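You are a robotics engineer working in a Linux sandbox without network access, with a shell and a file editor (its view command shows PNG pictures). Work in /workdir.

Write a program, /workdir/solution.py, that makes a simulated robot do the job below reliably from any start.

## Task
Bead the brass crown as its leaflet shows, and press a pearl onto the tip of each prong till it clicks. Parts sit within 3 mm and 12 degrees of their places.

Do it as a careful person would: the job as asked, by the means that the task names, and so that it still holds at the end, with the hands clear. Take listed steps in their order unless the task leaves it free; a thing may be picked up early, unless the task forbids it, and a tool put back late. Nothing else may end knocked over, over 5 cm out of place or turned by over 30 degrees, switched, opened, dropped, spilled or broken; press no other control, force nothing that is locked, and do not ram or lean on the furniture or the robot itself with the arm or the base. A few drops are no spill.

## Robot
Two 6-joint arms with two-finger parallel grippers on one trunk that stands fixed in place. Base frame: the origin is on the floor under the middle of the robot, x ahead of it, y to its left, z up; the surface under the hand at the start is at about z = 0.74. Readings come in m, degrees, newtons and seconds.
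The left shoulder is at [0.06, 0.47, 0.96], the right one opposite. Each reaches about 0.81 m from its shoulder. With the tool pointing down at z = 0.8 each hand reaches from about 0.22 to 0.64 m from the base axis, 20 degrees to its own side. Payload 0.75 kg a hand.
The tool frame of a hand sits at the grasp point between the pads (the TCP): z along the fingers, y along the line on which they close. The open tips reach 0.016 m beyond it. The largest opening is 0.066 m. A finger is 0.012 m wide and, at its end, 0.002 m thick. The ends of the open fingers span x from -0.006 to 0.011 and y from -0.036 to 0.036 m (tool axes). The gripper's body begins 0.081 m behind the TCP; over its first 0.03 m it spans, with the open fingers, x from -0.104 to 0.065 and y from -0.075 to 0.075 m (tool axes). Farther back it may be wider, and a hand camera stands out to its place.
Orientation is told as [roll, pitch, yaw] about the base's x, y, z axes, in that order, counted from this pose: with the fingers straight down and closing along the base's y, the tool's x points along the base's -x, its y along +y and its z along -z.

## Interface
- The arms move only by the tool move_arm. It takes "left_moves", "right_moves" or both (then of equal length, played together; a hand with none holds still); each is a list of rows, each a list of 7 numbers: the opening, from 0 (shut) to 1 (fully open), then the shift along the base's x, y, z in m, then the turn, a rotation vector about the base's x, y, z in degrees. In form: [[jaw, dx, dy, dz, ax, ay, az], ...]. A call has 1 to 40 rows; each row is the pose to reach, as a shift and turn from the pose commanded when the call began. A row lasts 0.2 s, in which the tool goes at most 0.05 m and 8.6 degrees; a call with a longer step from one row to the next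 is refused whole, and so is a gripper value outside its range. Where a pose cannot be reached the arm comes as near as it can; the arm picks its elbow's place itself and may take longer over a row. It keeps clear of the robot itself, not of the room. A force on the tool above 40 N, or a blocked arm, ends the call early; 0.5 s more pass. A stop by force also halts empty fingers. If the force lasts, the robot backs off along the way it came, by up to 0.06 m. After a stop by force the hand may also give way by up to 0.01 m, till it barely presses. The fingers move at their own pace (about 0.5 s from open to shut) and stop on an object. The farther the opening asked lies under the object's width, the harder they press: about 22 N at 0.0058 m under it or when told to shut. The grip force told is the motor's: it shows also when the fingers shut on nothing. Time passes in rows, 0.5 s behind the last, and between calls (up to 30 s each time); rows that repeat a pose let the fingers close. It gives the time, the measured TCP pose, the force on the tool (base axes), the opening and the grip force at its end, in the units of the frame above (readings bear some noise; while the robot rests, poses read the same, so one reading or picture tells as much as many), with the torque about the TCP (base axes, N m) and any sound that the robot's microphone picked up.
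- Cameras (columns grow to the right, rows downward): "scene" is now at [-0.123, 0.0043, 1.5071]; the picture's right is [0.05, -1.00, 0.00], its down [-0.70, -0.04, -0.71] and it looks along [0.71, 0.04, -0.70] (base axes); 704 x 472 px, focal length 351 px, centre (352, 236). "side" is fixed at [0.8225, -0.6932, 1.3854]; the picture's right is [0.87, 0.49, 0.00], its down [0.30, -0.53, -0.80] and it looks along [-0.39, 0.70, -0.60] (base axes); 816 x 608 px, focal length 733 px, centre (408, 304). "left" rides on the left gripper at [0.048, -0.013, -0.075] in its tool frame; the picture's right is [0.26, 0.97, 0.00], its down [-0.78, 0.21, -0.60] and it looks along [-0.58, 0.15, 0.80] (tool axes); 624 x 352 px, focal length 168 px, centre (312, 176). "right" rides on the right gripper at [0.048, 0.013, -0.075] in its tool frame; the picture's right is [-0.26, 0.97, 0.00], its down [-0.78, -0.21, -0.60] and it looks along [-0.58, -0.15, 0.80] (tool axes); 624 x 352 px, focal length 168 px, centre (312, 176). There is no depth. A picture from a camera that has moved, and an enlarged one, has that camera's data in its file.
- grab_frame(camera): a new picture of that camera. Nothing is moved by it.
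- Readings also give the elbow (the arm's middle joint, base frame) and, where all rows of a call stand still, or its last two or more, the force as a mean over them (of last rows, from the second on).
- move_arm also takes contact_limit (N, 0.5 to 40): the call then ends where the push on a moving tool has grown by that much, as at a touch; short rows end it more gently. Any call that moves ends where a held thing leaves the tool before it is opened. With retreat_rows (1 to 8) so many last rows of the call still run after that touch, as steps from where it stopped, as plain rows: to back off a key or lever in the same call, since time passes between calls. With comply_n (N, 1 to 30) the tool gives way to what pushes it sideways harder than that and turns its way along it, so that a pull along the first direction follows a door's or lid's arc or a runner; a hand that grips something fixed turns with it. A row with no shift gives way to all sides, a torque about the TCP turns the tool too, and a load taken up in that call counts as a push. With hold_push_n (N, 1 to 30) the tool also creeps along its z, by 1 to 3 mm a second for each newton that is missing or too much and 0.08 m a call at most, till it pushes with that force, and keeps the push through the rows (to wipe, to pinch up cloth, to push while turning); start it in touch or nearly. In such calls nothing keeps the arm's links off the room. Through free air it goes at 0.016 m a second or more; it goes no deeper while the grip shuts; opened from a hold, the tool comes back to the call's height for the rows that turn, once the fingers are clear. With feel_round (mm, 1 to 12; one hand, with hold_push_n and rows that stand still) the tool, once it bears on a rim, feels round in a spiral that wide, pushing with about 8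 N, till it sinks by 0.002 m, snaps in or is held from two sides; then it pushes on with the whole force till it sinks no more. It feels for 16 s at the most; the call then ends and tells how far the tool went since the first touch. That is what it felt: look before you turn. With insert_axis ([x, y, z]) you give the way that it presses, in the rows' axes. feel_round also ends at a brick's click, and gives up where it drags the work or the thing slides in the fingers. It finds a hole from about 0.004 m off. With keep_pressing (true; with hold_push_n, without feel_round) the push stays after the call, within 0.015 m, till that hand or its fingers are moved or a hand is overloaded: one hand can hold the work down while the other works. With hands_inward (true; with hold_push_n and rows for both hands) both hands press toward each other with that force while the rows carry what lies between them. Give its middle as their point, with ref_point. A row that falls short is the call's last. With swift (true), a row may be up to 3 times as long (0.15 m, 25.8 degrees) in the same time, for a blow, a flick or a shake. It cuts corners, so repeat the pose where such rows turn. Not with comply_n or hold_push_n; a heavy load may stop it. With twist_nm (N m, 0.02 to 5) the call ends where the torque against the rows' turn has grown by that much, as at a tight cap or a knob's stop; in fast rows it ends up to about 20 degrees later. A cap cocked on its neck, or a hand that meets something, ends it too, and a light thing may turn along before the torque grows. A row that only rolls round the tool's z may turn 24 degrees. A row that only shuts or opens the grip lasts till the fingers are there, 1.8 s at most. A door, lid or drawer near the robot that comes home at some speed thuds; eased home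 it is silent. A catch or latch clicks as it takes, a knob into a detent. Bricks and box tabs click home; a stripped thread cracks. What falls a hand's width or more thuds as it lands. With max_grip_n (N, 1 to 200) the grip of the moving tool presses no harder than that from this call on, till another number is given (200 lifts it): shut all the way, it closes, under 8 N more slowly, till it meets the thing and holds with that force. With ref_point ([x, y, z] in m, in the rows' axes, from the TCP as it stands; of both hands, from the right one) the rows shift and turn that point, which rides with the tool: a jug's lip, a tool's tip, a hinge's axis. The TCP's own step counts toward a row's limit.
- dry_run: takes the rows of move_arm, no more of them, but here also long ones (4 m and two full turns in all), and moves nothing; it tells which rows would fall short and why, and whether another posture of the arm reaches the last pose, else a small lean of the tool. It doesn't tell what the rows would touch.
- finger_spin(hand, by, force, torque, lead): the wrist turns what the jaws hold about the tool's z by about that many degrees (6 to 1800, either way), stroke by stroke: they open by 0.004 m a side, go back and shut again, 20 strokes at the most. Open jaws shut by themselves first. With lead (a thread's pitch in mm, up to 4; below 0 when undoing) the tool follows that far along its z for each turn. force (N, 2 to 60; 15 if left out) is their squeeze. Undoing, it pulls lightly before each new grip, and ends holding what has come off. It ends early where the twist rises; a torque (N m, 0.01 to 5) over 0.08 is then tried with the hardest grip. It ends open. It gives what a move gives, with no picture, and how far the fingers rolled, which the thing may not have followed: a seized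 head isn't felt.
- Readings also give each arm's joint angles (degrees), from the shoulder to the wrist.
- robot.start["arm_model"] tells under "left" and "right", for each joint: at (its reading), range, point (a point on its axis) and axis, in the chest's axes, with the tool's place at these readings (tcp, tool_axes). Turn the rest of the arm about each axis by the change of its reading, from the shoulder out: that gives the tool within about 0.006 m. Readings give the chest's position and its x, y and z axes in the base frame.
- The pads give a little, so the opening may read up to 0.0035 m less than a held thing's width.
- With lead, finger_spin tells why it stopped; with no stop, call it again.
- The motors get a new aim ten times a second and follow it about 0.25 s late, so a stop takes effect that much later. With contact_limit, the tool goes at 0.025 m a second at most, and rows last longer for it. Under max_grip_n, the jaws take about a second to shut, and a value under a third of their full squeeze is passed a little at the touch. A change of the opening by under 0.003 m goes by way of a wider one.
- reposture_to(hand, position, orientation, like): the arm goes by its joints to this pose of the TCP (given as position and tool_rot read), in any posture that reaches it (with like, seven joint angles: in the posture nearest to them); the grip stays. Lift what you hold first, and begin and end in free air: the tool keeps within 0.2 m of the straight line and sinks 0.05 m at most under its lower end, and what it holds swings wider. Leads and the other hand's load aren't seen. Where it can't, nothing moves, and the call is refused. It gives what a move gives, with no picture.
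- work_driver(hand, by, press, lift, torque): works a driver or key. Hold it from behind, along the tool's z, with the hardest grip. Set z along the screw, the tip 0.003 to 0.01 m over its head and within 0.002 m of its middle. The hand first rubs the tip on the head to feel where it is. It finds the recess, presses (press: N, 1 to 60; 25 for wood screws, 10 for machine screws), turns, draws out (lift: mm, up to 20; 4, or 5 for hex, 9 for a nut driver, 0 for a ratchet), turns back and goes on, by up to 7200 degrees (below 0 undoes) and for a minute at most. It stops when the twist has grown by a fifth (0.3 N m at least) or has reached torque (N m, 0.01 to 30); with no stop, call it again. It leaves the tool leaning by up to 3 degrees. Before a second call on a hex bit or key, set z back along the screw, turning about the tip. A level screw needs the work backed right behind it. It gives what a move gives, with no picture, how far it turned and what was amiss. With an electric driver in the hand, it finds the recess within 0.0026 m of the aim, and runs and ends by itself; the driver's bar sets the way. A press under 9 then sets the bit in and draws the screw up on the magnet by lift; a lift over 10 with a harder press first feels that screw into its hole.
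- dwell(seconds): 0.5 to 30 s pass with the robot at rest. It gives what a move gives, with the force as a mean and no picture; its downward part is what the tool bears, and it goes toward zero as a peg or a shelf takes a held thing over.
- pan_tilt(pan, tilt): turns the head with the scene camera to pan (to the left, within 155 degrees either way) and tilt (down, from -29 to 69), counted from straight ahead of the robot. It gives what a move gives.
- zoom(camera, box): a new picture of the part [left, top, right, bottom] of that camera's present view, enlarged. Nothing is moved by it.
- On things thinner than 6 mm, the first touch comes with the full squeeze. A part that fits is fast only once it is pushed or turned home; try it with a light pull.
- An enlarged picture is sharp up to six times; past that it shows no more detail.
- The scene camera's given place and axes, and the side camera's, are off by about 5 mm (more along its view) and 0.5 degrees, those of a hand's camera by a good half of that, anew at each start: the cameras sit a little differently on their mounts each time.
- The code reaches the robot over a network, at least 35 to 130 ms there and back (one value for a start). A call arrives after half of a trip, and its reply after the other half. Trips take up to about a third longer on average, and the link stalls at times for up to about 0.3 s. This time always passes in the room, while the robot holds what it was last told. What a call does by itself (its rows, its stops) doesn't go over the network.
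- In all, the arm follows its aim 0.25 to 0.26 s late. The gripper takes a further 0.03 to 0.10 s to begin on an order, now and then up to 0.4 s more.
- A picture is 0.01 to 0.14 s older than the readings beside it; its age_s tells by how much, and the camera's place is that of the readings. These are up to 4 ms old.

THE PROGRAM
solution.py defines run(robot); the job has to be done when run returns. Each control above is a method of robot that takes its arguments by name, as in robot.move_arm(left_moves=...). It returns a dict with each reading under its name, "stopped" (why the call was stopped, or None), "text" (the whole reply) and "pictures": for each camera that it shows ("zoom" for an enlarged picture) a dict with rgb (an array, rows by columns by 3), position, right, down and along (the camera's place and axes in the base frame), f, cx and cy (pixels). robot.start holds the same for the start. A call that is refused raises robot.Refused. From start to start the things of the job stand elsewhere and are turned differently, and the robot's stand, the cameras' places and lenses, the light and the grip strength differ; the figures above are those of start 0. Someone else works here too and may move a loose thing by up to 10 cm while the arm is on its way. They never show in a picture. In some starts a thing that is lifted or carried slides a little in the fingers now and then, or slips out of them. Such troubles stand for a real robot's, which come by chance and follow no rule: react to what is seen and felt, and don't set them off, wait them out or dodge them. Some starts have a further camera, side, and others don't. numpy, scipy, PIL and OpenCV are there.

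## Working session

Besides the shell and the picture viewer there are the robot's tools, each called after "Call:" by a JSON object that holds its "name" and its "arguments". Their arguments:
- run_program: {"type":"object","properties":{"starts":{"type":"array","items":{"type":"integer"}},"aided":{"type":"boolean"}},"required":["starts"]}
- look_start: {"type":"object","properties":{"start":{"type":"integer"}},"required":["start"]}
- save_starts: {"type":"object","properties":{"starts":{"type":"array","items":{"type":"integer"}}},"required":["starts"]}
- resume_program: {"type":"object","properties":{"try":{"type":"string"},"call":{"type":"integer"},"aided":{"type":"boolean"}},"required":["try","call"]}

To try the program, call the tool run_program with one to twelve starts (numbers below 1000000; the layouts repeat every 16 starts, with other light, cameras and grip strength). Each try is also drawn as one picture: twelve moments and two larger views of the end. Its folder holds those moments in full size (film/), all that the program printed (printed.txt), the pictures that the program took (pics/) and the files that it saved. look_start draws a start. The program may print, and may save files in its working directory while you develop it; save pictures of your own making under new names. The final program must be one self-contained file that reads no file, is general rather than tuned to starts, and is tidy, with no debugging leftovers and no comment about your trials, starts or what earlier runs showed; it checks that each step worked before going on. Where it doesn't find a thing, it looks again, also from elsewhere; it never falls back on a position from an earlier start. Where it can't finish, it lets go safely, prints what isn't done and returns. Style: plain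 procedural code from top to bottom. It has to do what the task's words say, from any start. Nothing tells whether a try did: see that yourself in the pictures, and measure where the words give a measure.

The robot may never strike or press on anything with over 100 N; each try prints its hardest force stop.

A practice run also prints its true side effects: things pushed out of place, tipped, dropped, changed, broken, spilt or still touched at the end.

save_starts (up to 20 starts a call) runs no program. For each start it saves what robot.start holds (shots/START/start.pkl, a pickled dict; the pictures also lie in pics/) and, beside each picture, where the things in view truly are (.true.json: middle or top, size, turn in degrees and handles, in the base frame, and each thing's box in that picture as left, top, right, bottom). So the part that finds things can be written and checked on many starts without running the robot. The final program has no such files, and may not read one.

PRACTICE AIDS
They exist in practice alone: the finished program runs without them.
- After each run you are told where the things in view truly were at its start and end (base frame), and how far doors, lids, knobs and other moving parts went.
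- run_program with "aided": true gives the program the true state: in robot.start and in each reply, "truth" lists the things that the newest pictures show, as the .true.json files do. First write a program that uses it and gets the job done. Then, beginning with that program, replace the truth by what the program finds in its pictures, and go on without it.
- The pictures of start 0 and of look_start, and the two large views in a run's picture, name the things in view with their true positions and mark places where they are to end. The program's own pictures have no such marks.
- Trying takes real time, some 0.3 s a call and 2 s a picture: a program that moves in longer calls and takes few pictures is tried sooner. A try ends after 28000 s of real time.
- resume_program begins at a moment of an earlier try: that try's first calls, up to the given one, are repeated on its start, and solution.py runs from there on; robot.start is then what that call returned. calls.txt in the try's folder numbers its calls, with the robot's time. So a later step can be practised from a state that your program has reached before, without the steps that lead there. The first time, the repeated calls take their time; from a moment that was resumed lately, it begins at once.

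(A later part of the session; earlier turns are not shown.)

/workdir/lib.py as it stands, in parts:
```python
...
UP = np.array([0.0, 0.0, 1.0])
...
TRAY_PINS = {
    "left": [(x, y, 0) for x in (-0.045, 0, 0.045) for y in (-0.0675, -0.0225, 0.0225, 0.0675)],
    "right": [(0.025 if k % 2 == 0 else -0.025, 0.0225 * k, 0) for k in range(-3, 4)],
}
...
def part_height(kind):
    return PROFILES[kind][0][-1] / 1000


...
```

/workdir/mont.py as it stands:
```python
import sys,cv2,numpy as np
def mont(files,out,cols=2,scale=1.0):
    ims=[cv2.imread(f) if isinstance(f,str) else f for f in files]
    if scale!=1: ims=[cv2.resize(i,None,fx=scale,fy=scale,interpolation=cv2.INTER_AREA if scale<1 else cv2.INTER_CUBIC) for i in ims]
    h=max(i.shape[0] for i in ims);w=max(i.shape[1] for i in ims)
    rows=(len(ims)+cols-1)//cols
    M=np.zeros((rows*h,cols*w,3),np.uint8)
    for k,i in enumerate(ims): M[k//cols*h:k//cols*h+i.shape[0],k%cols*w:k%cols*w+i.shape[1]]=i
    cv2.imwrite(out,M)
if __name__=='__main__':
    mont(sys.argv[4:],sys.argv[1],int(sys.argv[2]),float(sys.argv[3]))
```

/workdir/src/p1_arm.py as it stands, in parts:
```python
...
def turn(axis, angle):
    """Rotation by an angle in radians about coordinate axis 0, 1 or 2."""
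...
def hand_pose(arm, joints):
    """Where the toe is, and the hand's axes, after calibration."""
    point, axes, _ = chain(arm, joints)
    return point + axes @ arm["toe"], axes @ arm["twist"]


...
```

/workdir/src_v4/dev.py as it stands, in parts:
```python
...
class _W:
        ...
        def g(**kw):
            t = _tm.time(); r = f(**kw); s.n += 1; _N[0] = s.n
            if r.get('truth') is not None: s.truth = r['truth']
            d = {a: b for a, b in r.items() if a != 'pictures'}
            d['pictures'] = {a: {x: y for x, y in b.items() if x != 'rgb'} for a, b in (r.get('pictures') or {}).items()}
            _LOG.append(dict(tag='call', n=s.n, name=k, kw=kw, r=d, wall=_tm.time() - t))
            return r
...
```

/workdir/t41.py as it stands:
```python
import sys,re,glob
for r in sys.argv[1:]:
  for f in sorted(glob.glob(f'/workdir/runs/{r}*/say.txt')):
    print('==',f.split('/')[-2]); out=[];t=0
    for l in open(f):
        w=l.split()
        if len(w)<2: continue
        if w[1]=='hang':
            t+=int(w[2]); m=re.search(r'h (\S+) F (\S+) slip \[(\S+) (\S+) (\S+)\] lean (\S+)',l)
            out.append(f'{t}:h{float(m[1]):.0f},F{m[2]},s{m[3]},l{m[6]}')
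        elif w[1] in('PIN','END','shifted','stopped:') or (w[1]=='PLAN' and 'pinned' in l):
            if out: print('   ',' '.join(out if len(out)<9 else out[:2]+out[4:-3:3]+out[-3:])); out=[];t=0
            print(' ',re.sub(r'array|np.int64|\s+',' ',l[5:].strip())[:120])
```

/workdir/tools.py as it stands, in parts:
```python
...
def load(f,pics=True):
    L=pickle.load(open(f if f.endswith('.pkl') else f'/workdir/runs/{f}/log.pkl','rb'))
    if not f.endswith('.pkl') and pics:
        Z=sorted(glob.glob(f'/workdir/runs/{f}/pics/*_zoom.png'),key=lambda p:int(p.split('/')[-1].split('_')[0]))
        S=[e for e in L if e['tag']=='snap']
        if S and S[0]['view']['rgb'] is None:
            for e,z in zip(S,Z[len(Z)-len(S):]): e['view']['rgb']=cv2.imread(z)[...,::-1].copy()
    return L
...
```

Call:
{"name": "run_program", "arguments": {"starts": [0,16,21,53,26,42], "aided": true}}

```text
start 0: the program ran to its end; ended at 406 s after 152 calls; force stops 0; side effects: none; picture: runs/055_start0/film.png
truly, at the start (base frame, m): blue crown bead middle [0.414, 0.231, 0.747], turned -51.0 degrees; green crown bead middle [0.465, 0.237, 0.747], turned 153.0 degrees; red crown bead middle [0.388, 0.153, 0.749], turned 123.0 degrees; green crown bead middle [0.602, 0.353, 0.747], turned 108.0 degrees; red crown bead middle [0.435, -0.115, 0.749], turned -16.0 degrees; yellow crown bead middle [0.458, 0.307, 0.745], turned -120.0 degrees; red crown bead middle [0.579, 0.165, 0.756], turned 46.0 degrees; green crown bead middle [0.661, 0.337, 0.747], turned 171.0 degrees; blue crown bead middle [0.457, 0.076, 0.747], turned 129.0 degrees; pearl middle [0.61, -0.303, 0.753], turned -147.0 degrees; pearl middle [0.528, -0.3, 0.753], turned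 169.0 degrees; pearl middle [0.426, -0.294, 0.747], turned 79.0 degrees; pearl middle [0.654, -0.236, 0.753], turned -150.0 degrees; pearl middle [0.438, -0.249, 0.747], turned -5.0 degrees; pearl middle [0.427, -0.159, 0.747], turned 171.0 degrees; pearl middle [0.416, -0.381, 0.747], turned 136.0 degrees
truly, at the end (base frame, m): blue crown bead middle [0.414, 0.231, 0.747], turned -51.0 degrees; green crown bead middle [0.465, 0.237, 0.747], turned 153.0 degrees; red crown bead middle [0.388, 0.153, 0.749], turned 123.0 degrees; green crown bead middle [0.602, 0.353, 0.747], turned 108.0 degrees; red crown bead middle [0.435, -0.115, 0.749], turned -16.0 degrees; yellow crown bead middle [0.458, 0.307, 0.745], turned -120.0 degrees; red crown bead middle [0.567, 0.163, 0.755], turned 60.0 degrees; green crown bead middle [0.661, 0.337, 0.747], turned 171.0 degrees; blue crown bead middle [0.457, 0.076, 0.747], turned 129.0 degrees; pearl middle [0.61, -0.303, 0.753], turned -147.0 degrees; pearl middle [0.528, -0.3, 0.753], turned 169.0 degrees; pearl middle [0.426, -0.294, 0.747], turned 79.0 degrees; pearl middle [0.654, -0.236, 0.753], turned -150.0 degrees; pearl middle [0.438, -0.249, 0.747], turned -5.0 degrees; pearl middle [0.427, -0.159, 0.747], turned 171.0 degrees; pearl middle [0.416, -0.381, 0.747], turned 136.0 degrees
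4 0 [([0.388, 0.153, 0.749], 0), ([0.435, -0.115, 0.749], 0), ([0.567, 0.163, 0.755], 0)]
wall 1117 cpu 84

start 16: the program ran to its end; ended at 345 s after 124 calls; force stops 0; side effects: none; picture: runs/055_start16/film.png
truly, at the start (base frame, m): blue crown bead middle [0.414, 0.231, 0.747], turned -51.0 degrees; green crown bead middle [0.465, 0.237, 0.747], turned 153.0 degrees; red crown bead middle [0.388, 0.153, 0.749], turned 123.0 degrees; green crown bead middle [0.602, 0.353, 0.747], turned 108.0 degrees; red crown bead middle [0.435, -0.115, 0.749], turned -16.0 degrees; yellow crown bead middle [0.458, 0.307, 0.745], turned -120.0 degrees; red crown bead middle [0.577, 0.165, 0.755], turned 46.0 degrees; green crown bead middle [0.661, 0.337, 0.747], turned 171.0 degrees; blue crown bead middle [0.457, 0.076, 0.747], turned 129.0 degrees; pearl middle [0.61, -0.303, 0.753], turned -147.0 degrees; pearl middle [0.528, -0.3, 0.753], turned 169.0 degrees; pearl middle [0.426, -0.294, 0.747], turned 79.0 degrees; pearl middle [0.654, -0.236, 0.753], turned -150.0 degrees; pearl middle [0.438, -0.249, 0.747], turned -5.0 degrees; pearl middle [0.427, -0.159, 0.747], turned 171.0 degrees; pearl middle [0.416, -0.381, 0.747], turned 136.0 degrees
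truly, at the end (base frame, m): blue crown bead middle [0.414, 0.231, 0.747], turned -51.0 degrees; green crown bead middle [0.465, 0.237, 0.747], turned 153.0 degrees; red crown bead middle [0.388, 0.153, 0.749], turned 123.0 degrees; green crown bead middle [0.602, 0.353, 0.747], turned 108.0 degrees; red crown bead middle [0.435, -0.115, 0.749], turned -16.0 degrees; yellow crown bead middle [0.458, 0.307, 0.745], turned -120.0 degrees; red crown bead middle [0.554, 0.175, 0.755], turned 30.0 degrees; green crown bead middle [0.661, 0.337, 0.747], turned 171.0 degrees; blue crown bead middle [0.457, 0.076, 0.747], turned 129.0 degrees; pearl middle [0.61, -0.303, 0.753], turned -147.0 degrees; pearl middle [0.528, -0.3, 0.753], turned 169.0 degrees; pearl middle [0.426, -0.294, 0.747], turned 79.0 degrees; pearl middle [0.654, -0.236, 0.753], turned -150.0 degrees; pearl middle [0.438, -0.249, 0.747], turned -5.0 degrees; pearl middle [0.427, -0.159, 0.747], turned 171.0 degrees; pearl middle [0.416, -0.381, 0.747], turned 136.0 degrees
3 0 [([0.388, 0.153, 0.749], 0), ([0.435, -0.115, 0.749], 0), ([0.554, 0.175, 0.755], 0)]
wall 921 cpu 65

start 21: the program ran to its end; ended at 251 s after 120 calls; force stops 0; side effects: none; picture: runs/055_start21/film.png
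truly, at the start (base frame, m): blue crown bead middle [0.432, 0.099, 0.747], turned 105.0 degrees; green crown bead middle [0.449, -0.008, 0.747], turned 128.0 degrees; red crown bead middle [0.339, 0.136, 0.749], turned -117.0 degrees; green crown bead middle [0.547, 0.389, 0.747], turned 155.0 degrees; red crown bead middle [0.526, 0.256, 0.756], turned 54.0 degrees; yellow crown bead middle [0.446, -0.067, 0.745], turned -53.0 degrees; red crown bead middle [0.599, 0.338, 0.749], turned 74.0 degrees; green crown bead middle [0.439, 0.146, 0.747], turned -96.0 degrees; blue crown bead middle [0.477, 0.357, 0.747], turned -35.0 degrees; pearl middle [0.451, -0.427, 0.747], turned -97.0 degrees; pearl middle [0.525, -0.439, 0.747], turned 62.0 degrees; pearl middle [0.565, -0.431, 0.747], turned 44.0 degrees; pearl middle [0.408, -0.133, 0.747], turned 129.0 degrees; pearl middle [0.349, -0.256, 0.747], turned 147.0 degrees; pearl middle [0.44, -0.186, 0.747], turned -72.0 degrees; pearl middle [0.659, -0.171, 0.747], turned -122.0 degrees
truly, at the end (base frame, m): blue crown bead middle [0.432, 0.099, 0.747], turned 105.0 degrees; green crown bead middle [0.449, -0.008, 0.747], turned 128.0 degrees; red crown bead middle [0.339, 0.136, 0.749], turned -117.0 degrees; green crown bead middle [0.547, 0.389, 0.747], turned 155.0 degrees; red crown bead middle [0.505, 0.207, 0.756], turned 69.0 degrees; yellow crown bead middle [0.446, -0.067, 0.745], turned -53.0 degrees; red crown bead middle [0.599, 0.338, 0.749], turned 74.0 degrees; green crown bead middle [0.439, 0.146, 0.747], turned -96.0 degrees; blue crown bead middle [0.477, 0.357, 0.747], turned -35.0 degrees; pearl middle [0.451, -0.427, 0.747], turned -97.0 degrees; pearl middle [0.525, -0.439, 0.747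], turned 62.0 degrees; pearl middle [0.565, -0.431, 0.747], turned 44.0 degrees; pearl middle [0.408, -0.133, 0.747], turned 129.0 degrees; pearl middle [0.349, -0.256, 0.747], turned 147.0 degrees; pearl middle [0.44, -0.186, 0.747], turned -72.0 degrees; pearl middle [0.659, -0.171, 0.747], turned -122.0 degrees
5 1 [([0.339, 0.136, 0.749], 0), ([0.505, 0.207, 0.756], 4), ([0.599, 0.338, 0.749], 0)]
wall 699 cpu 91

start 53: the program ran to its end; ended at 192 s after 93 calls; force stops 0; side effects: none; picture: runs/055_start53/film.png
truly, at the start (base frame, m): blue crown bead middle [0.432, 0.099, 0.747], turned 105.0 degrees; green crown bead middle [0.449, -0.008, 0.747], turned 128.0 degrees; red crown bead middle [0.339, 0.136, 0.749], turned -117.0 degrees; green crown bead middle [0.547, 0.389, 0.747], turned 155.0 degrees; red crown bead middle [0.526, 0.256, 0.756], turned 54.0 degrees; yellow crown bead middle [0.446, -0.067, 0.745], turned -53.0 degrees; red crown bead middle [0.599, 0.338, 0.749], turned 74.0 degrees; green crown bead middle [0.439, 0.146, 0.747], turned -96.0 degrees; blue crown bead middle [0.477, 0.357, 0.747], turned -35.0 degrees; pearl middle [0.451, -0.427, 0.747], turned -97.0 degrees; pearl middle [0.525, -0.439, 0.747], turned 62.0 degrees; pearl middle [0.565, -0.431, 0.747], turned 44.0 degrees; pearl middle [0.408, -0.133, 0.747], turned 129.0 degrees; pearl middle [0.349, -0.256, 0.747], turned 147.0 degrees; pearl middle [0.44, -0.186, 0.747], turned -72.0 degrees; pearl middle [0.659, -0.171, 0.747], turned -122.0 degrees
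truly, at the end (base frame, m): blue crown bead middle [0.432, 0.099, 0.747], turned 105.0 degrees; green crown bead middle [0.449, -0.008, 0.747], turned 128.0 degrees; red crown bead middle [0.339, 0.136, 0.749], turned -117.0 degrees; green crown bead middle [0.547, 0.389, 0.747], turned 155.0 degrees; red crown bead middle [0.524, 0.229, 0.756], turned 54.0 degrees; yellow crown bead middle [0.446, -0.067, 0.745], turned -53.0 degrees; red crown bead middle [0.599, 0.338, 0.749], turned 74.0 degrees; green crown bead middle [0.439, 0.146, 0.747], turned -96.0 degrees; blue crown bead middle [0.477, 0.357, 0.747], turned -35.0 degrees; pearl middle [0.451, -0.427, 0.747], turned -97.0 degrees; pearl middle [0.525, -0.439, 0.747], turned 62.0 degrees; pearl middle [0.565, -0.431, 0.747], turned 44.0 degrees; pearl middle [0.408, -0.133, 0.747], turned 129.0 degrees; pearl middle [0.349, -0.256, 0.747], turned 147.0 degrees; pearl middle [0.44, -0.186, 0.747], turned -72.0 degrees; pearl middle [0.659, -0.171, 0.747], turned -122.0 degrees
3 1 [([0.339, 0.136, 0.749], 0), ([0.524, 0.229, 0.756], 4), ([0.599, 0.338, 0.749], 0)]
wall 537 cpu 64

start 26: the program ran to its end; ended at 47 s after 18 calls; force stops 0; side effects: none; picture: runs/055_start26/film.png
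truly, at the start (base frame, m): blue crown bead middle [0.701, 0.291, 0.747], turned 83.0 degrees; green crown bead middle [0.53, 0.299, 0.753], turned 48.0 degrees; red crown bead middle [0.415, 0.012, 0.749], turned -14.0 degrees; green crown bead middle [0.429, 0.387, 0.747], turned 77.0 degrees; red crown bead middle [0.619, 0.272, 0.756], turned -94.0 degrees; yellow crown bead middle [0.567, 0.447, 0.745], turned 105.0 degrees; red crown bead middle [0.635, 0.449, 0.749], turned -78.0 degrees; green crown bead middle [0.41, 0.051, 0.747], turned 117.0 degrees; blue crown bead middle [0.433, 0.263, 0.747], turned -119.0 degrees; pearl middle [0.572, -0.076, 0.747], turned -66.0 degrees; pearl middle [0.352, -0.129, 0.747], turned 24.0 degrees; pearl middle [0.503, -0.376, 0.747], turned -73.0 degrees; pearl middle [0.583, -0.346, 0.747], turned -137.0 degrees; pearl middle [0.614, -0.211, 0.753], turned -114.0 degrees; pearl middle [0.452, -0.285, 0.747], turned -67.0 degrees; pearl middle [0.525, -0.259, 0.753], turned 11.0 degrees
truly, at the end (base frame, m): blue crown bead middle [0.701, 0.291, 0.747], turned 83.0 degrees; green crown bead middle [0.53, 0.299, 0.753], turned 48.0 degrees; red crown bead middle [0.415, 0.012, 0.749], turned -14.0 degrees; green crown bead middle [0.429, 0.387, 0.747], turned 77.0 degrees; red crown bead middle [0.619, 0.272, 0.756], turned -94.0 degrees; yellow crown bead middle [0.567, 0.447, 0.745], turned 105.0 degrees; red crown bead middle [0.635, 0.449, 0.749], turned -78.0 degrees; green crown bead middle [0.41, 0.051, 0.747], turned 117.0 degrees; blue crown bead middle [0.433, 0.263, 0.747], turned -119.0 degrees; pearl middle [0.572, -0.076, 0.747], turned -66.0 degrees; pearl middle [0.352, -0.129, 0.747], turned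 24.0 degrees; pearl middle [0.503, -0.376, 0.747], turned -73.0 degrees; pearl middle [0.583, -0.346, 0.747], turned -137.0 degrees; pearl middle [0.614, -0.211, 0.753], turned -114.0 degrees; pearl middle [0.452, -0.285, 0.747], turned -67.0 degrees; pearl middle [0.525, -0.259, 0.753], turned 11.0 degrees
0 0 [([0.415, 0.012, 0.749], 0), ([0.619, 0.272, 0.756], 2), ([0.635, 0.449, 0.749], 0)]
wall 141 cpu 19

start 42: the program ran to its end; ended at 83 s after 45 calls; force stops 0; side effects: none; picture: runs/055_start42/film.png
truly, at the start (base frame, m): blue crown bead middle [0.701, 0.291, 0.747], turned 83.0 degrees; green crown bead middle [0.53, 0.299, 0.753], turned 48.0 degrees; red crown bead middle [0.415, 0.012, 0.749], turned -14.0 degrees; green crown bead middle [0.43, 0.387, 0.747], turned 77.0 degrees; red crown bead middle [0.619, 0.272, 0.756], turned -94.0 degrees; yellow crown bead middle [0.568, 0.446, 0.745], turned 104.0 degrees; red crown bead middle [0.635, 0.449, 0.749], turned -78.0 degrees; green crown bead middle [0.41, 0.051, 0.747], turned 117.0 degrees; blue crown bead middle [0.433, 0.263, 0.747], turned -119.0 degrees; pearl middle [0.572, -0.076, 0.747], turned -66.0 degrees; pearl middle [0.352, -0.129, 0.747], turned 24.0 degrees; pearl middle [0.503, -0.376, 0.747], turned -73.0 degrees; pearl middle [0.583, -0.346, 0.747], turned -137.0 degrees; pearl middle [0.614, -0.211, 0.753], turned -114.0 degrees; pearl middle [0.452, -0.285, 0.747], turned -67.0 degrees; pearl middle [0.525, -0.259, 0.753], turned 11.0 degrees
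truly, at the end (base frame, m): blue crown bead middle [0.701, 0.291, 0.747], turned 83.0 degrees; green crown bead middle [0.537, 0.301, 0.753], turned 50.0 degrees; red crown bead middle [0.415, 0.012, 0.749], turned -14.0 degrees; green crown bead middle [0.43, 0.387, 0.747], turned 77.0 degrees; red crown bead middle [0.628, 0.283, 0.755], turned -104.0 degrees; yellow crown bead middle [0.568, 0.446, 0.745], turned 104.0 degrees; red crown bead middle [0.635, 0.449, 0.749], turned -78.0 degrees; green crown bead middle [0.41, 0.051, 0.747], turned 117.0 degrees; blue crown bead middle [0.433, 0.263, 0.747], turned -119.0 degrees; pearl middle [0.572, -0.076, 0.747], turned -66.0 degrees; pearl middle [0.352, -0.129, 0.747], turned 24.0 degrees; pearl middle [0.503, -0.376, 0.747], turned -73.0 degrees; pearl middle [0.583, -0.346, 0.747], turned -137.0 degrees; pearl middle [0.614, -0.211, 0.753], turned -114.0 degrees; pearl middle [0.452, -0.285, 0.747], turned -67.0 degrees; pearl middle [0.525, -0.259, 0.753], turned 11.0 degrees
1 0 [([0.415, 0.012, 0.749], 0), ([0.628, 0.283, 0.755], 0), ([0.635, 0.449, 0.749], 0)]
wall 245 cpu 32
```

```bash
cd /workdir && python3 t41.py 055
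```

```text
== 055_start0
  PIN [-0.8 -4.1 -0.0] dragged [0.0 0.0 0.0]
  PLAN left red [577.2 159.1 746.0] [579.3 171.0 746.0] tilt 13 room 0.0083 0.0092 pinned 276
    3:h1,F-0.9,s1.6,l-2 6:h2,F-0.8,s3.7,l0
  PIN [0.3 -3.9 -0.0] dragged [-9.4 7.3 0.0]
  PLAN left red [571.7 166.6 746.0] [577.7 177.0 746.0] tilt 10 room 0.0094 0.0089 pinned 276
    3:h1,F-0.9,s0.2,l-2 6:h2,F-2.8,s0.6,l-4 9:h3,F-4.7,s1.4,l-2 12:h5,F-3.9,s2.2,l-2 15:h6,F-3.6,s2.4,l-2 21:h7,F-3.4,s3.2,l0
  PIN [-0.6 -3.3 -0.0] dragged [-6.1 8.7 0.0]
  PLAN left red [576.0 167.5 746.0] [578.1 179.3 746.0] tilt 10 room 0.0086 0.0085 pinned 276
    3:h5,F-2.6,s2.8,l0 6:h9,F-1.3,s3.2,l2
  PIN [-0.5 0.1 -0.0] dragged [-4.0 10.1 0.0]
  PLAN left red [578.4 165.6 746.0] [566.1 155.3 746.0] tilt 7 room 0.0096 0.0043 pinned 348
    3:h1,F-7.2,s-0.1,l-2 6:h2,F-6.2,s-0.1,l0 15:h5,F-4.3,s-0.1,l0 33:h8,F-2.1,s-0.1,l-2 69:h10,F-0.8,s-0.1,l-2 84:h11,F-0.6,s-0.1,l-2 114:h11,F-0.4,s-0.1,l-2 144:h11,F-0.2,s-0.1,l-2
  shifted -2 ( ([-0.0084, -0.0001, 0.002 ]),  (0))
  END 0 dragged [-5.9 10.8 0.0]
== 055_start16
  PIN [-3.1 -3.7 -0.0] dragged [0.0 0.0 0.0]
  PLAN left red [571.1 170.1 746.0] [577.1 180.5 746.0] tilt 10 room 0.0068 0.0039 pinned 30
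    3:h2,F-3.0,s3.1,l-4 6:h4,F-4.2,s3.8,l-4
  PIN [-4.0 -4.4 -0.0] dragged [4.0 -4.0 0.0]
  PLAN left red [569.5 168.0 746.0] [571.6 179.8 746.0] tilt 10 room 0.0065 0.0039 pinned 30
    3:h4,F-4.7,s3.0,l-10 6:h7,F-3.0,s5.7,l-14
  PIN [-3.5 -0.7 -0.0] dragged [0.7 -5.4 0.0]
  PLAN left red [566.1 162.8 746.0] [550.8 175.6 746.0] tilt 7 room 0.0080 0.0079 pinned 354
    3:h1,F-6.3,s0.0,l0 6:h2,F-5.7,s-0.1,l0 15:h5,F-4.3,s-0.1,l0 33:h8,F-2.4,s-0.1,l-2 69:h11,F-1.0,s0.1,l0 84:h12,F-0.6,s-0.0,l0 114:h12,F-0.4,s-0.0,l0 144:h12,F-0.2,s-0.1,l0
  shifted 0 ( ([-0.0111, 0.0001, 0.0037]),  (0))
  END 0 dragged [-0.7 -3.5 0.0]
== 055_start21
  PIN [1.2 4.1 -0.0] dragged [0.0 0.0 0.0]
  PLAN left red [523.1 255.9 746.0] [525.2 244.1 746.0] tilt 4 room 0.0060 0.0072 pinned 258
  PIN [1.1 5.5 -0.0] dragged [0.0 -5.9 0.0]
  PLAN left red [521.4 247.1 746.0] [527.4 236.7 746.0] tilt 4 room 0.0059 0.0044 pinned 258
    3:h2,F-6.8,s1.0,l0
  PIN [1.5 5.7 -0.0] dragged [-1.4 -13.9 0.0]
  PLAN left red [516.6 236.3 746.0] [522.6 225.9 746.0] tilt 4 room 0.0053 0.0048 pinned 258
  stopped: stopped in row 1 (left hand): the held thing left the tool; the commanded pose is now the measured one time: 14
    3:h0,F0.1,s1.5,l0
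  PIN [0.3 5.4 -0.0] dragged [-3.3 -20.5 0.0]
  PLAN left red [512.5 226.6 746.0] [514.6 214.8 746.0] tilt 4 room 0.0064 0.0068 pinned 258
  stopped: stopped in row 1 (left hand): the held thing left the tool; the commanded pose is now the measured one time: 18
    3:h-0,F-0.5,s1.7,l0
  PIN [-0.1 5.0 -0.0] dragged [-4.7 -29.2 0.0]
  PLAN left red [509.5 216.2 746.0] [511.6 204.3 746.0] tilt 4 room 0.0068 0.0068 pinned 258
  stopped: stopped in row 1 (left hand): the held thing left the tool; the commanded pose is now the measured one time: 23
    3:h-0,F-0.9,s1.4,l0
  PIN [0.9 5.4 -0.0] dragged [-17.4 -43.3 0.0]
  END 1 dragged [-17.4 -43.3 0.0]
== 055_start26
  END 0 dragged [0.0 0.0 0.0]
== 055_start42
  PIN [-5.1 -4.3 -0.0] dragged [0.0 0.0 0.0]
  PLAN left red [611.0 268.9 746.0] [613.1 280.7 746.0] tilt 4 room 0.0067 0.0050 pinned 36
  stopped: stopped in row 1 (left hand): the held thing left the tool; the commanded pose is now the measured one time: 67
    3:h-1,F-0.3,s1.6,l0
  END 0 dragged [7.3 3.3 0.0]
== 055_start53
  PIN [0.5 3.9 -0.0] dragged [0.0 0.0 0.0]
  PLAN left red [523.7 260.5 746.0] [525.8 248.6 746.0] tilt 4 room 0.0058 0.0077 pinned 270
    3:h1,F-7.0,s-0.2,l-2 6:h2,F-6.1,s-0.1,l0 9:h3,F-5.6,s-0.1,l0 12:h4,F-5.0,s0.3,l4 15:h4,F-4.5,s-0.2,l-2 21:h5,F-3.7,s2.4,l0
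  PIN [-0.1 4.6 -0.0] dragged [12.0 -4.7 0.0]
  PLAN left red [529.0 248.6 746.0] [531.1 236.8 746.0] tilt 4 room 0.0068 0.0076 pinned 270
    3:h1,F-3.5,s-3.7,l0
  PIN [-0.9 4.9 -0.0] dragged [-8.0 -27.3 0.0]
  PLAN left red [526.0 238.1 746.0] [541.3 251.0 746.0] tilt 4 room 0.0063 0.0030 pinned 270
    3:h2,F-7.1,s-3.3,l0
  PIN [-0.2 4.6 -0.0] dragged [-12.7 -32.7 0.0]
  END 1 dragged [-12.7 -32.7 0.0]
```

```bash
cd /workdir && cat > t42.py <<'E'
from tools import *
import sys,re
for r in sys.argv[1:]:
  for d in sorted(glob.glob(f'runs/{r}*')):
    L=load(d.split('/')[-1],False); print('==',d); P=None; out=[]
    def flush():
        if out: print('  ',' | '.join(out if len(out)<10 else out[:7]+out[-2:]))
        out.clear()
    for e in L:
        if e['tag']=='plan':
            flush(); P=e['plan'] if 'pinned' in e['plan'] else None; T0=None; pre=None
            if P: ahead=turn(2,np.radians(P['take']['heading']))
        if P and e['tag']=='locate': foot=e['foot']
        if P and e['tag']=='snap' and e['truth']:
            t=min([t for t in e['truth'] if t['name'].startswith(P['part']['kind'])],key=lambda t:np.linalg.norm(np.array(t['centre'])-P['part']['foot']),default=None)
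            if t is None or np.linalg.norm(np.array(t['centre'])-P['part']['foot'])>0.05: continue
            c=np.array(t['centre']); a=e['arm']
            if not a:
                if T0 is not None: out.append('end %d,%d t%d y%d'%(*(1000*(c-T0)@ahead)[:2].round(),t['tilt'],t['yaw'])); flush(); P=None
                continue
            if a['jaw']!=0: T0=c; y0=t['yaw']; continue
            toe,axes=hand_pose(a,a['now'])
            if pre is None:
                pre=toe; g=-1000*axes.T@(foot+UP*part_height(P['part']['kind'])/2-toe); out.append('H%d T%d at %.1f,%.1f y%d'%(P['take']['heading'],P['take']['tilt'],g[0],g[2],y0))
            out.append('h%.0f,%.0f: %d,%d z%d t%d y%d g%.1f'%(*(1000*(toe-pre)@ahead)[::2],*(1000*(c-T0)@ahead)[:2].round(),round(1000*c[2]-750),t['tilt'],t['yaw'],1000*a['gap']))
    flush()
E
python3 t42.py 055
```

```text
== runs/055_start0
   H276 T13 at 8.7,6.6 y57 | h0,0: -2,-1 z6 t2 y60 g18.2 | h-2,1: -6,-3 z6 t2 y59 g18.3 | h-2,2: -7,-3 z6 t1 y59 g17.6 | end -8,-3 t1 y60
   H276 T10 at 8.8,7.1 y60 | h0,0: 1,0 z6 t1 y59 g17.9 | h-3,1: -1,-3 z6 t1 y59 g17.8 | h-3,2: -1,-3 z6 t1 y60 g18.1 | h-2,3: 0,-2 z6 t0 y59 g18.1 | h-2,5: 0,-2 z6 t1 y60 g18.0 | h-2,6: 0,-2 z6 t0 y59 g18.2 | h-1,7: 1,-1 z6 t1 y60 g18.2 | end 0,2 t3 y62
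   H276 T10 at 8.2,7.1 y59 | h0,0: 1,-1 z6 t1 y62 g18.5 | h-1,5: 1,-4 z5 t2 y61 g17.8 | h0,9: 3,-2 z7 t3 y60 g17.7 | end 3,-2 t0 y59
   H348 T7 at 9.6,7.9 y59 | h0,0: 0,0 z6 t1 y60 g17.5 | h-2,1: -2,1 z7 t1 y60 g17.5 | h-3,2: -2,1 z8 t1 y60 g17.5 | h-2,3: -2,1 z9 t1 y60 g17.5 | h-2,4: -2,1 z9 t1 y60 g17.5 | h-2,5: -2,1 z10 t1 y60 g17.5 | h-10,12: -10,-11 z18 t1 y60 g17.5 | end -11,-11 t0 y60
== runs/055_start16
   H30 T10 at 8.3,6.6 y46 | h0,0: -2,1 z6 t0 y45 g19.2 | h-2,2: -7,4 z6 t1 y29 g17.8 | h-2,4: -6,4 z6 t0 y28 g17.9 | end -4,0 t0 y31
   H30 T10 at 8.5,3.1 y40 | h0,0: -1,1 z6 t1 y30 g18.8 | h-2,4: -4,3 z6 t1 y28 g17.8 | h-2,7: -8,1 z7 t2 y32 g17.6 | end -8,2 t0 y32
   H354 T7 at 10.2,4.6 y32 | h0,0: 1,1 z8 t1 y30 g17.6 | h-3,1: -2,3 z10 t1 y30 g17.6 | h-3,2: -2,3 z11 t1 y30 g17.6 | h-2,3: -1,3 z12 t1 y30 g17.6 | h-2,4: -1,3 z13 t1 y30 g17.6 | h-2,5: -1,3 z14 t1 y30 g17.6 | h-17,12: -16,14 z20 t1 y30 g17.6 | end -19,15 t0 y30
== runs/055_start21
   end 8,2 t4 y65
   H258 T4 at 11.5,9.4 y65 | h0,0: 8,1 z6 t4 y67 g15.3 | h-1,2: 14,1 z6 t4 y68 g0.3 | end 12,-2 t4 y68
   H258 T4 at 8.9,9.6 y68 | h0,0: 4,0 z6 t4 y70 g18.1 | h-3,0: 13,-1 z6 t4 y71 g0.1 | end 11,-3 t4 y71
   H258 T4 at 12.2,8.9 y71 | h0,0: 6,-2 z6 t4 y72 g15.4 | h0,-0: 12,-2 z6 t4 y73 g0.0 | end 11,-2 t4 y73
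   H258 T4 at 10.4,8.0 y73 | h0,0: 3,0 z6 t4 y75 g18.2 | h-3,-0: 11,-6 z6 t4 y69 g0.0 | end 11,-6 t4 y69
== runs/055_start26
== runs/055_start42
   H36 T4 at 11.8,8.2 y-85 | h0,0: 7,0 z6 t3 y-90 g14.1 | h-1,-1: 14,2 z5 t0 y-104 g0.0 | end 14,2 t0 y-104
== runs/055_start53
   H270 T4 at 11.7,8.0 y63 | h0,0: 5,1 z6 t4 y58 g15.8 | h-1,1: 4,-3 z7 t5 y58 g15.7 | h-1,2: 4,-2 z8 t4 y58 g15.7 | h-1,3: 5,-2 z9 t4 y58 g15.7 | h-1,4: 5,-2 z10 t4 y58 g15.7 | h-1,4: 5,-2 z10 t4 y58 g15.7 | h-0,5: 12,4 z6 t3 y70 g0.3 | end 12,4 t3 y70
   H270 T4 at 9.0,9.5 y70 | h0,0: 1,1 z6 t5 y69 g18.8 | h-3,1: 5,-3 z6 t5 y55 g16.3 | end 10,-3 t4 y56
   H270 T4 at 9.7,9.3 y56 | h0,0: 1,0 z6 t5 y54 g18.3 | h-1,1: 4,-4 z7 t4 y50 g16.1 | end 5,-4 t4 y54
```

```bash
cd /workdir && cat > t43.py <<'E'
from tools import *
rows=[]
for d in sorted(glob.glob('runs/0[1-5]*_start*')):
    try: L=load(d.split('/')[-1],False)
    except Exception as e: continue
    S=[e for e in L if e['tag']=='survey']
    n=int(d.split('start')[1])
    if not S or 'trays' not in S[0] or 'left' not in S[0]['trays'] or n in [r[0] for r in rows] or int(d[5:8])<14: continue
    e=S[0]; axes,mid=e['trays']['left']; pins=mid+np.array(TRAY_PINS['left'])@axes.T
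    w={}
    for p in e['parts']:
        way=min((pins-p['foot'])[:,:2],key=np.linalg.norm)
        if np.linalg.norm(way)<0.017: w.setdefault(p['kind'][:2],[]).append((1000*way).round(1).tolist())
    rows.append((n,w))
for n,w in sorted(rows,key=lambda r:(r[0]%16,r[0])): print(n%16,n,str(dict(sorted(w.items()))).replace('[[','[').replace(']]',']').replace("'",''))
E
python3 t43.py
```

```text
0 0 {or: [-1.4, 0.0], pu: [-1.1, -0.2], re: [-2.0, -4.4]}
0 16 {or: [-2.8, -0.2], pu: [-3.0, -0.4], re: [-3.3, -3.8]}
0 32 {or: [-0.6, -0.1], pu: [-0.5, -0.1], re: [-1.0, -4.0]}
0 48 {or: [-0.8, 0.1], pu: [-1.4, 0.2], re: [-1.7, -3.3]}
0 64 {or: [0.6, -0.5], pu: [0.8, -0.3], re: [0.2, -4.2]}
1 17 {or: [-0.7, -0.0], pu: [-0.6, 0.0]}
2 18 {bl: [-14.9, 0.8], gr: [-8.6, -0.8], or: [-1.0, -0.2], pu: [-0.5, -0.3]}
3 3 {or: [-1.4, -0.5], pu: [-1.0, -0.3]}
3 19 {or: [-0.0, -0.2], pu: [0.6, 0.3]}
4 20 {or: [-0.3, -0.4], pu: [0.2, -0.2]}
5 5 {or: [-0.7, 0.0], pu: [-0.4, -0.0], re: [1.6, 4.1]}
5 21 {or: [-1.5, -0.6], pu: [0.2, 0.0], re: [1.3, 3.8]}
5 37 {or: [-0.6, 0.4], pu: [-0.9, 0.4], re: [1.5, 4.5]}
5 53 {or: [-2.4, -0.6], pu: [-1.6, -0.3], re: [0.4, 4.0]}
5 69 {or: [-1.2, -0.6], pu: [0.2, -0.3], re: [2.2, 3.9]}
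6 22 {or: [-0.9, -0.5], pu: [-0.1, -0.2], re: [-2.4, 10.0]}
7 23 {or: [0.3, -0.2], pu: [0.7, -0.4], re: [-9.1, 2.5]}
8 24 {or: [-0.7, -0.2], pu: [0.2, 0.0], re: [8.2, -11.4], [3.5, 10.5]}
9 25 {bl: [11.6, -0.9], or: [0.4, -0.9], pu: [1.0, -0.8]}
10 10 {gr: [-6.1, 12.5], or: [-2.0, -1.0], pu: [-0.8, -0.6], re: [-5.5, -4.9]}
10 26 {gr: [-9.9, 11.7], or: [-2.8, 0.3], pu: [-4.7, -1.0], re: [-9.1, -5.1]}
10 42 {gr: [-5.5, 13.6], or: [-0.5, 0.5], pu: [-0.7, 0.1], re: [-5.3, -4.2]}
10 58 {gr: [-7.3, 12.5], or: [-3.0, -0.8], pu: [-2.1, -0.5], re: [-7.6, -5.4]}
10 74 {gr: [-6.5, 13.1], or: [-1.3, -0.0], pu: [-1.1, -0.2], re: [-5.7, -4.7]}
11 27 {gr: [-10.2, 3.4], or: [-1.7, 0.3], pu: [-1.5, -0.0]}
12 12 {or: [-1.4, -0.5], pu: [0.1, 0.0]}
12 28 {or: [-0.8, -0.1], pu: [-0.7, -0.0]}
13 29 {gr: [-1.1, 10.1], or: [-1.4, -0.2], pu: [-1.2, -0.4], re: [10.1, 11.7]}
14 14 {or: [-0.4, -0.2], pu: [-0.3, -0.0], re: [7.9, 3.2]}
15 15 {bl: [15.0, -4.2], gr: [-5.3, -7.2], [1.6, 0.3], or: [-1.4, -0.7], pu: [0.7, -0.3]}
15 31 {bl: [15.5, -3.8], gr: [-0.6, -0.1], [-5.3, -6.9], or: [-1.4, -0.8], pu: [-0.5, -0.5]}
```

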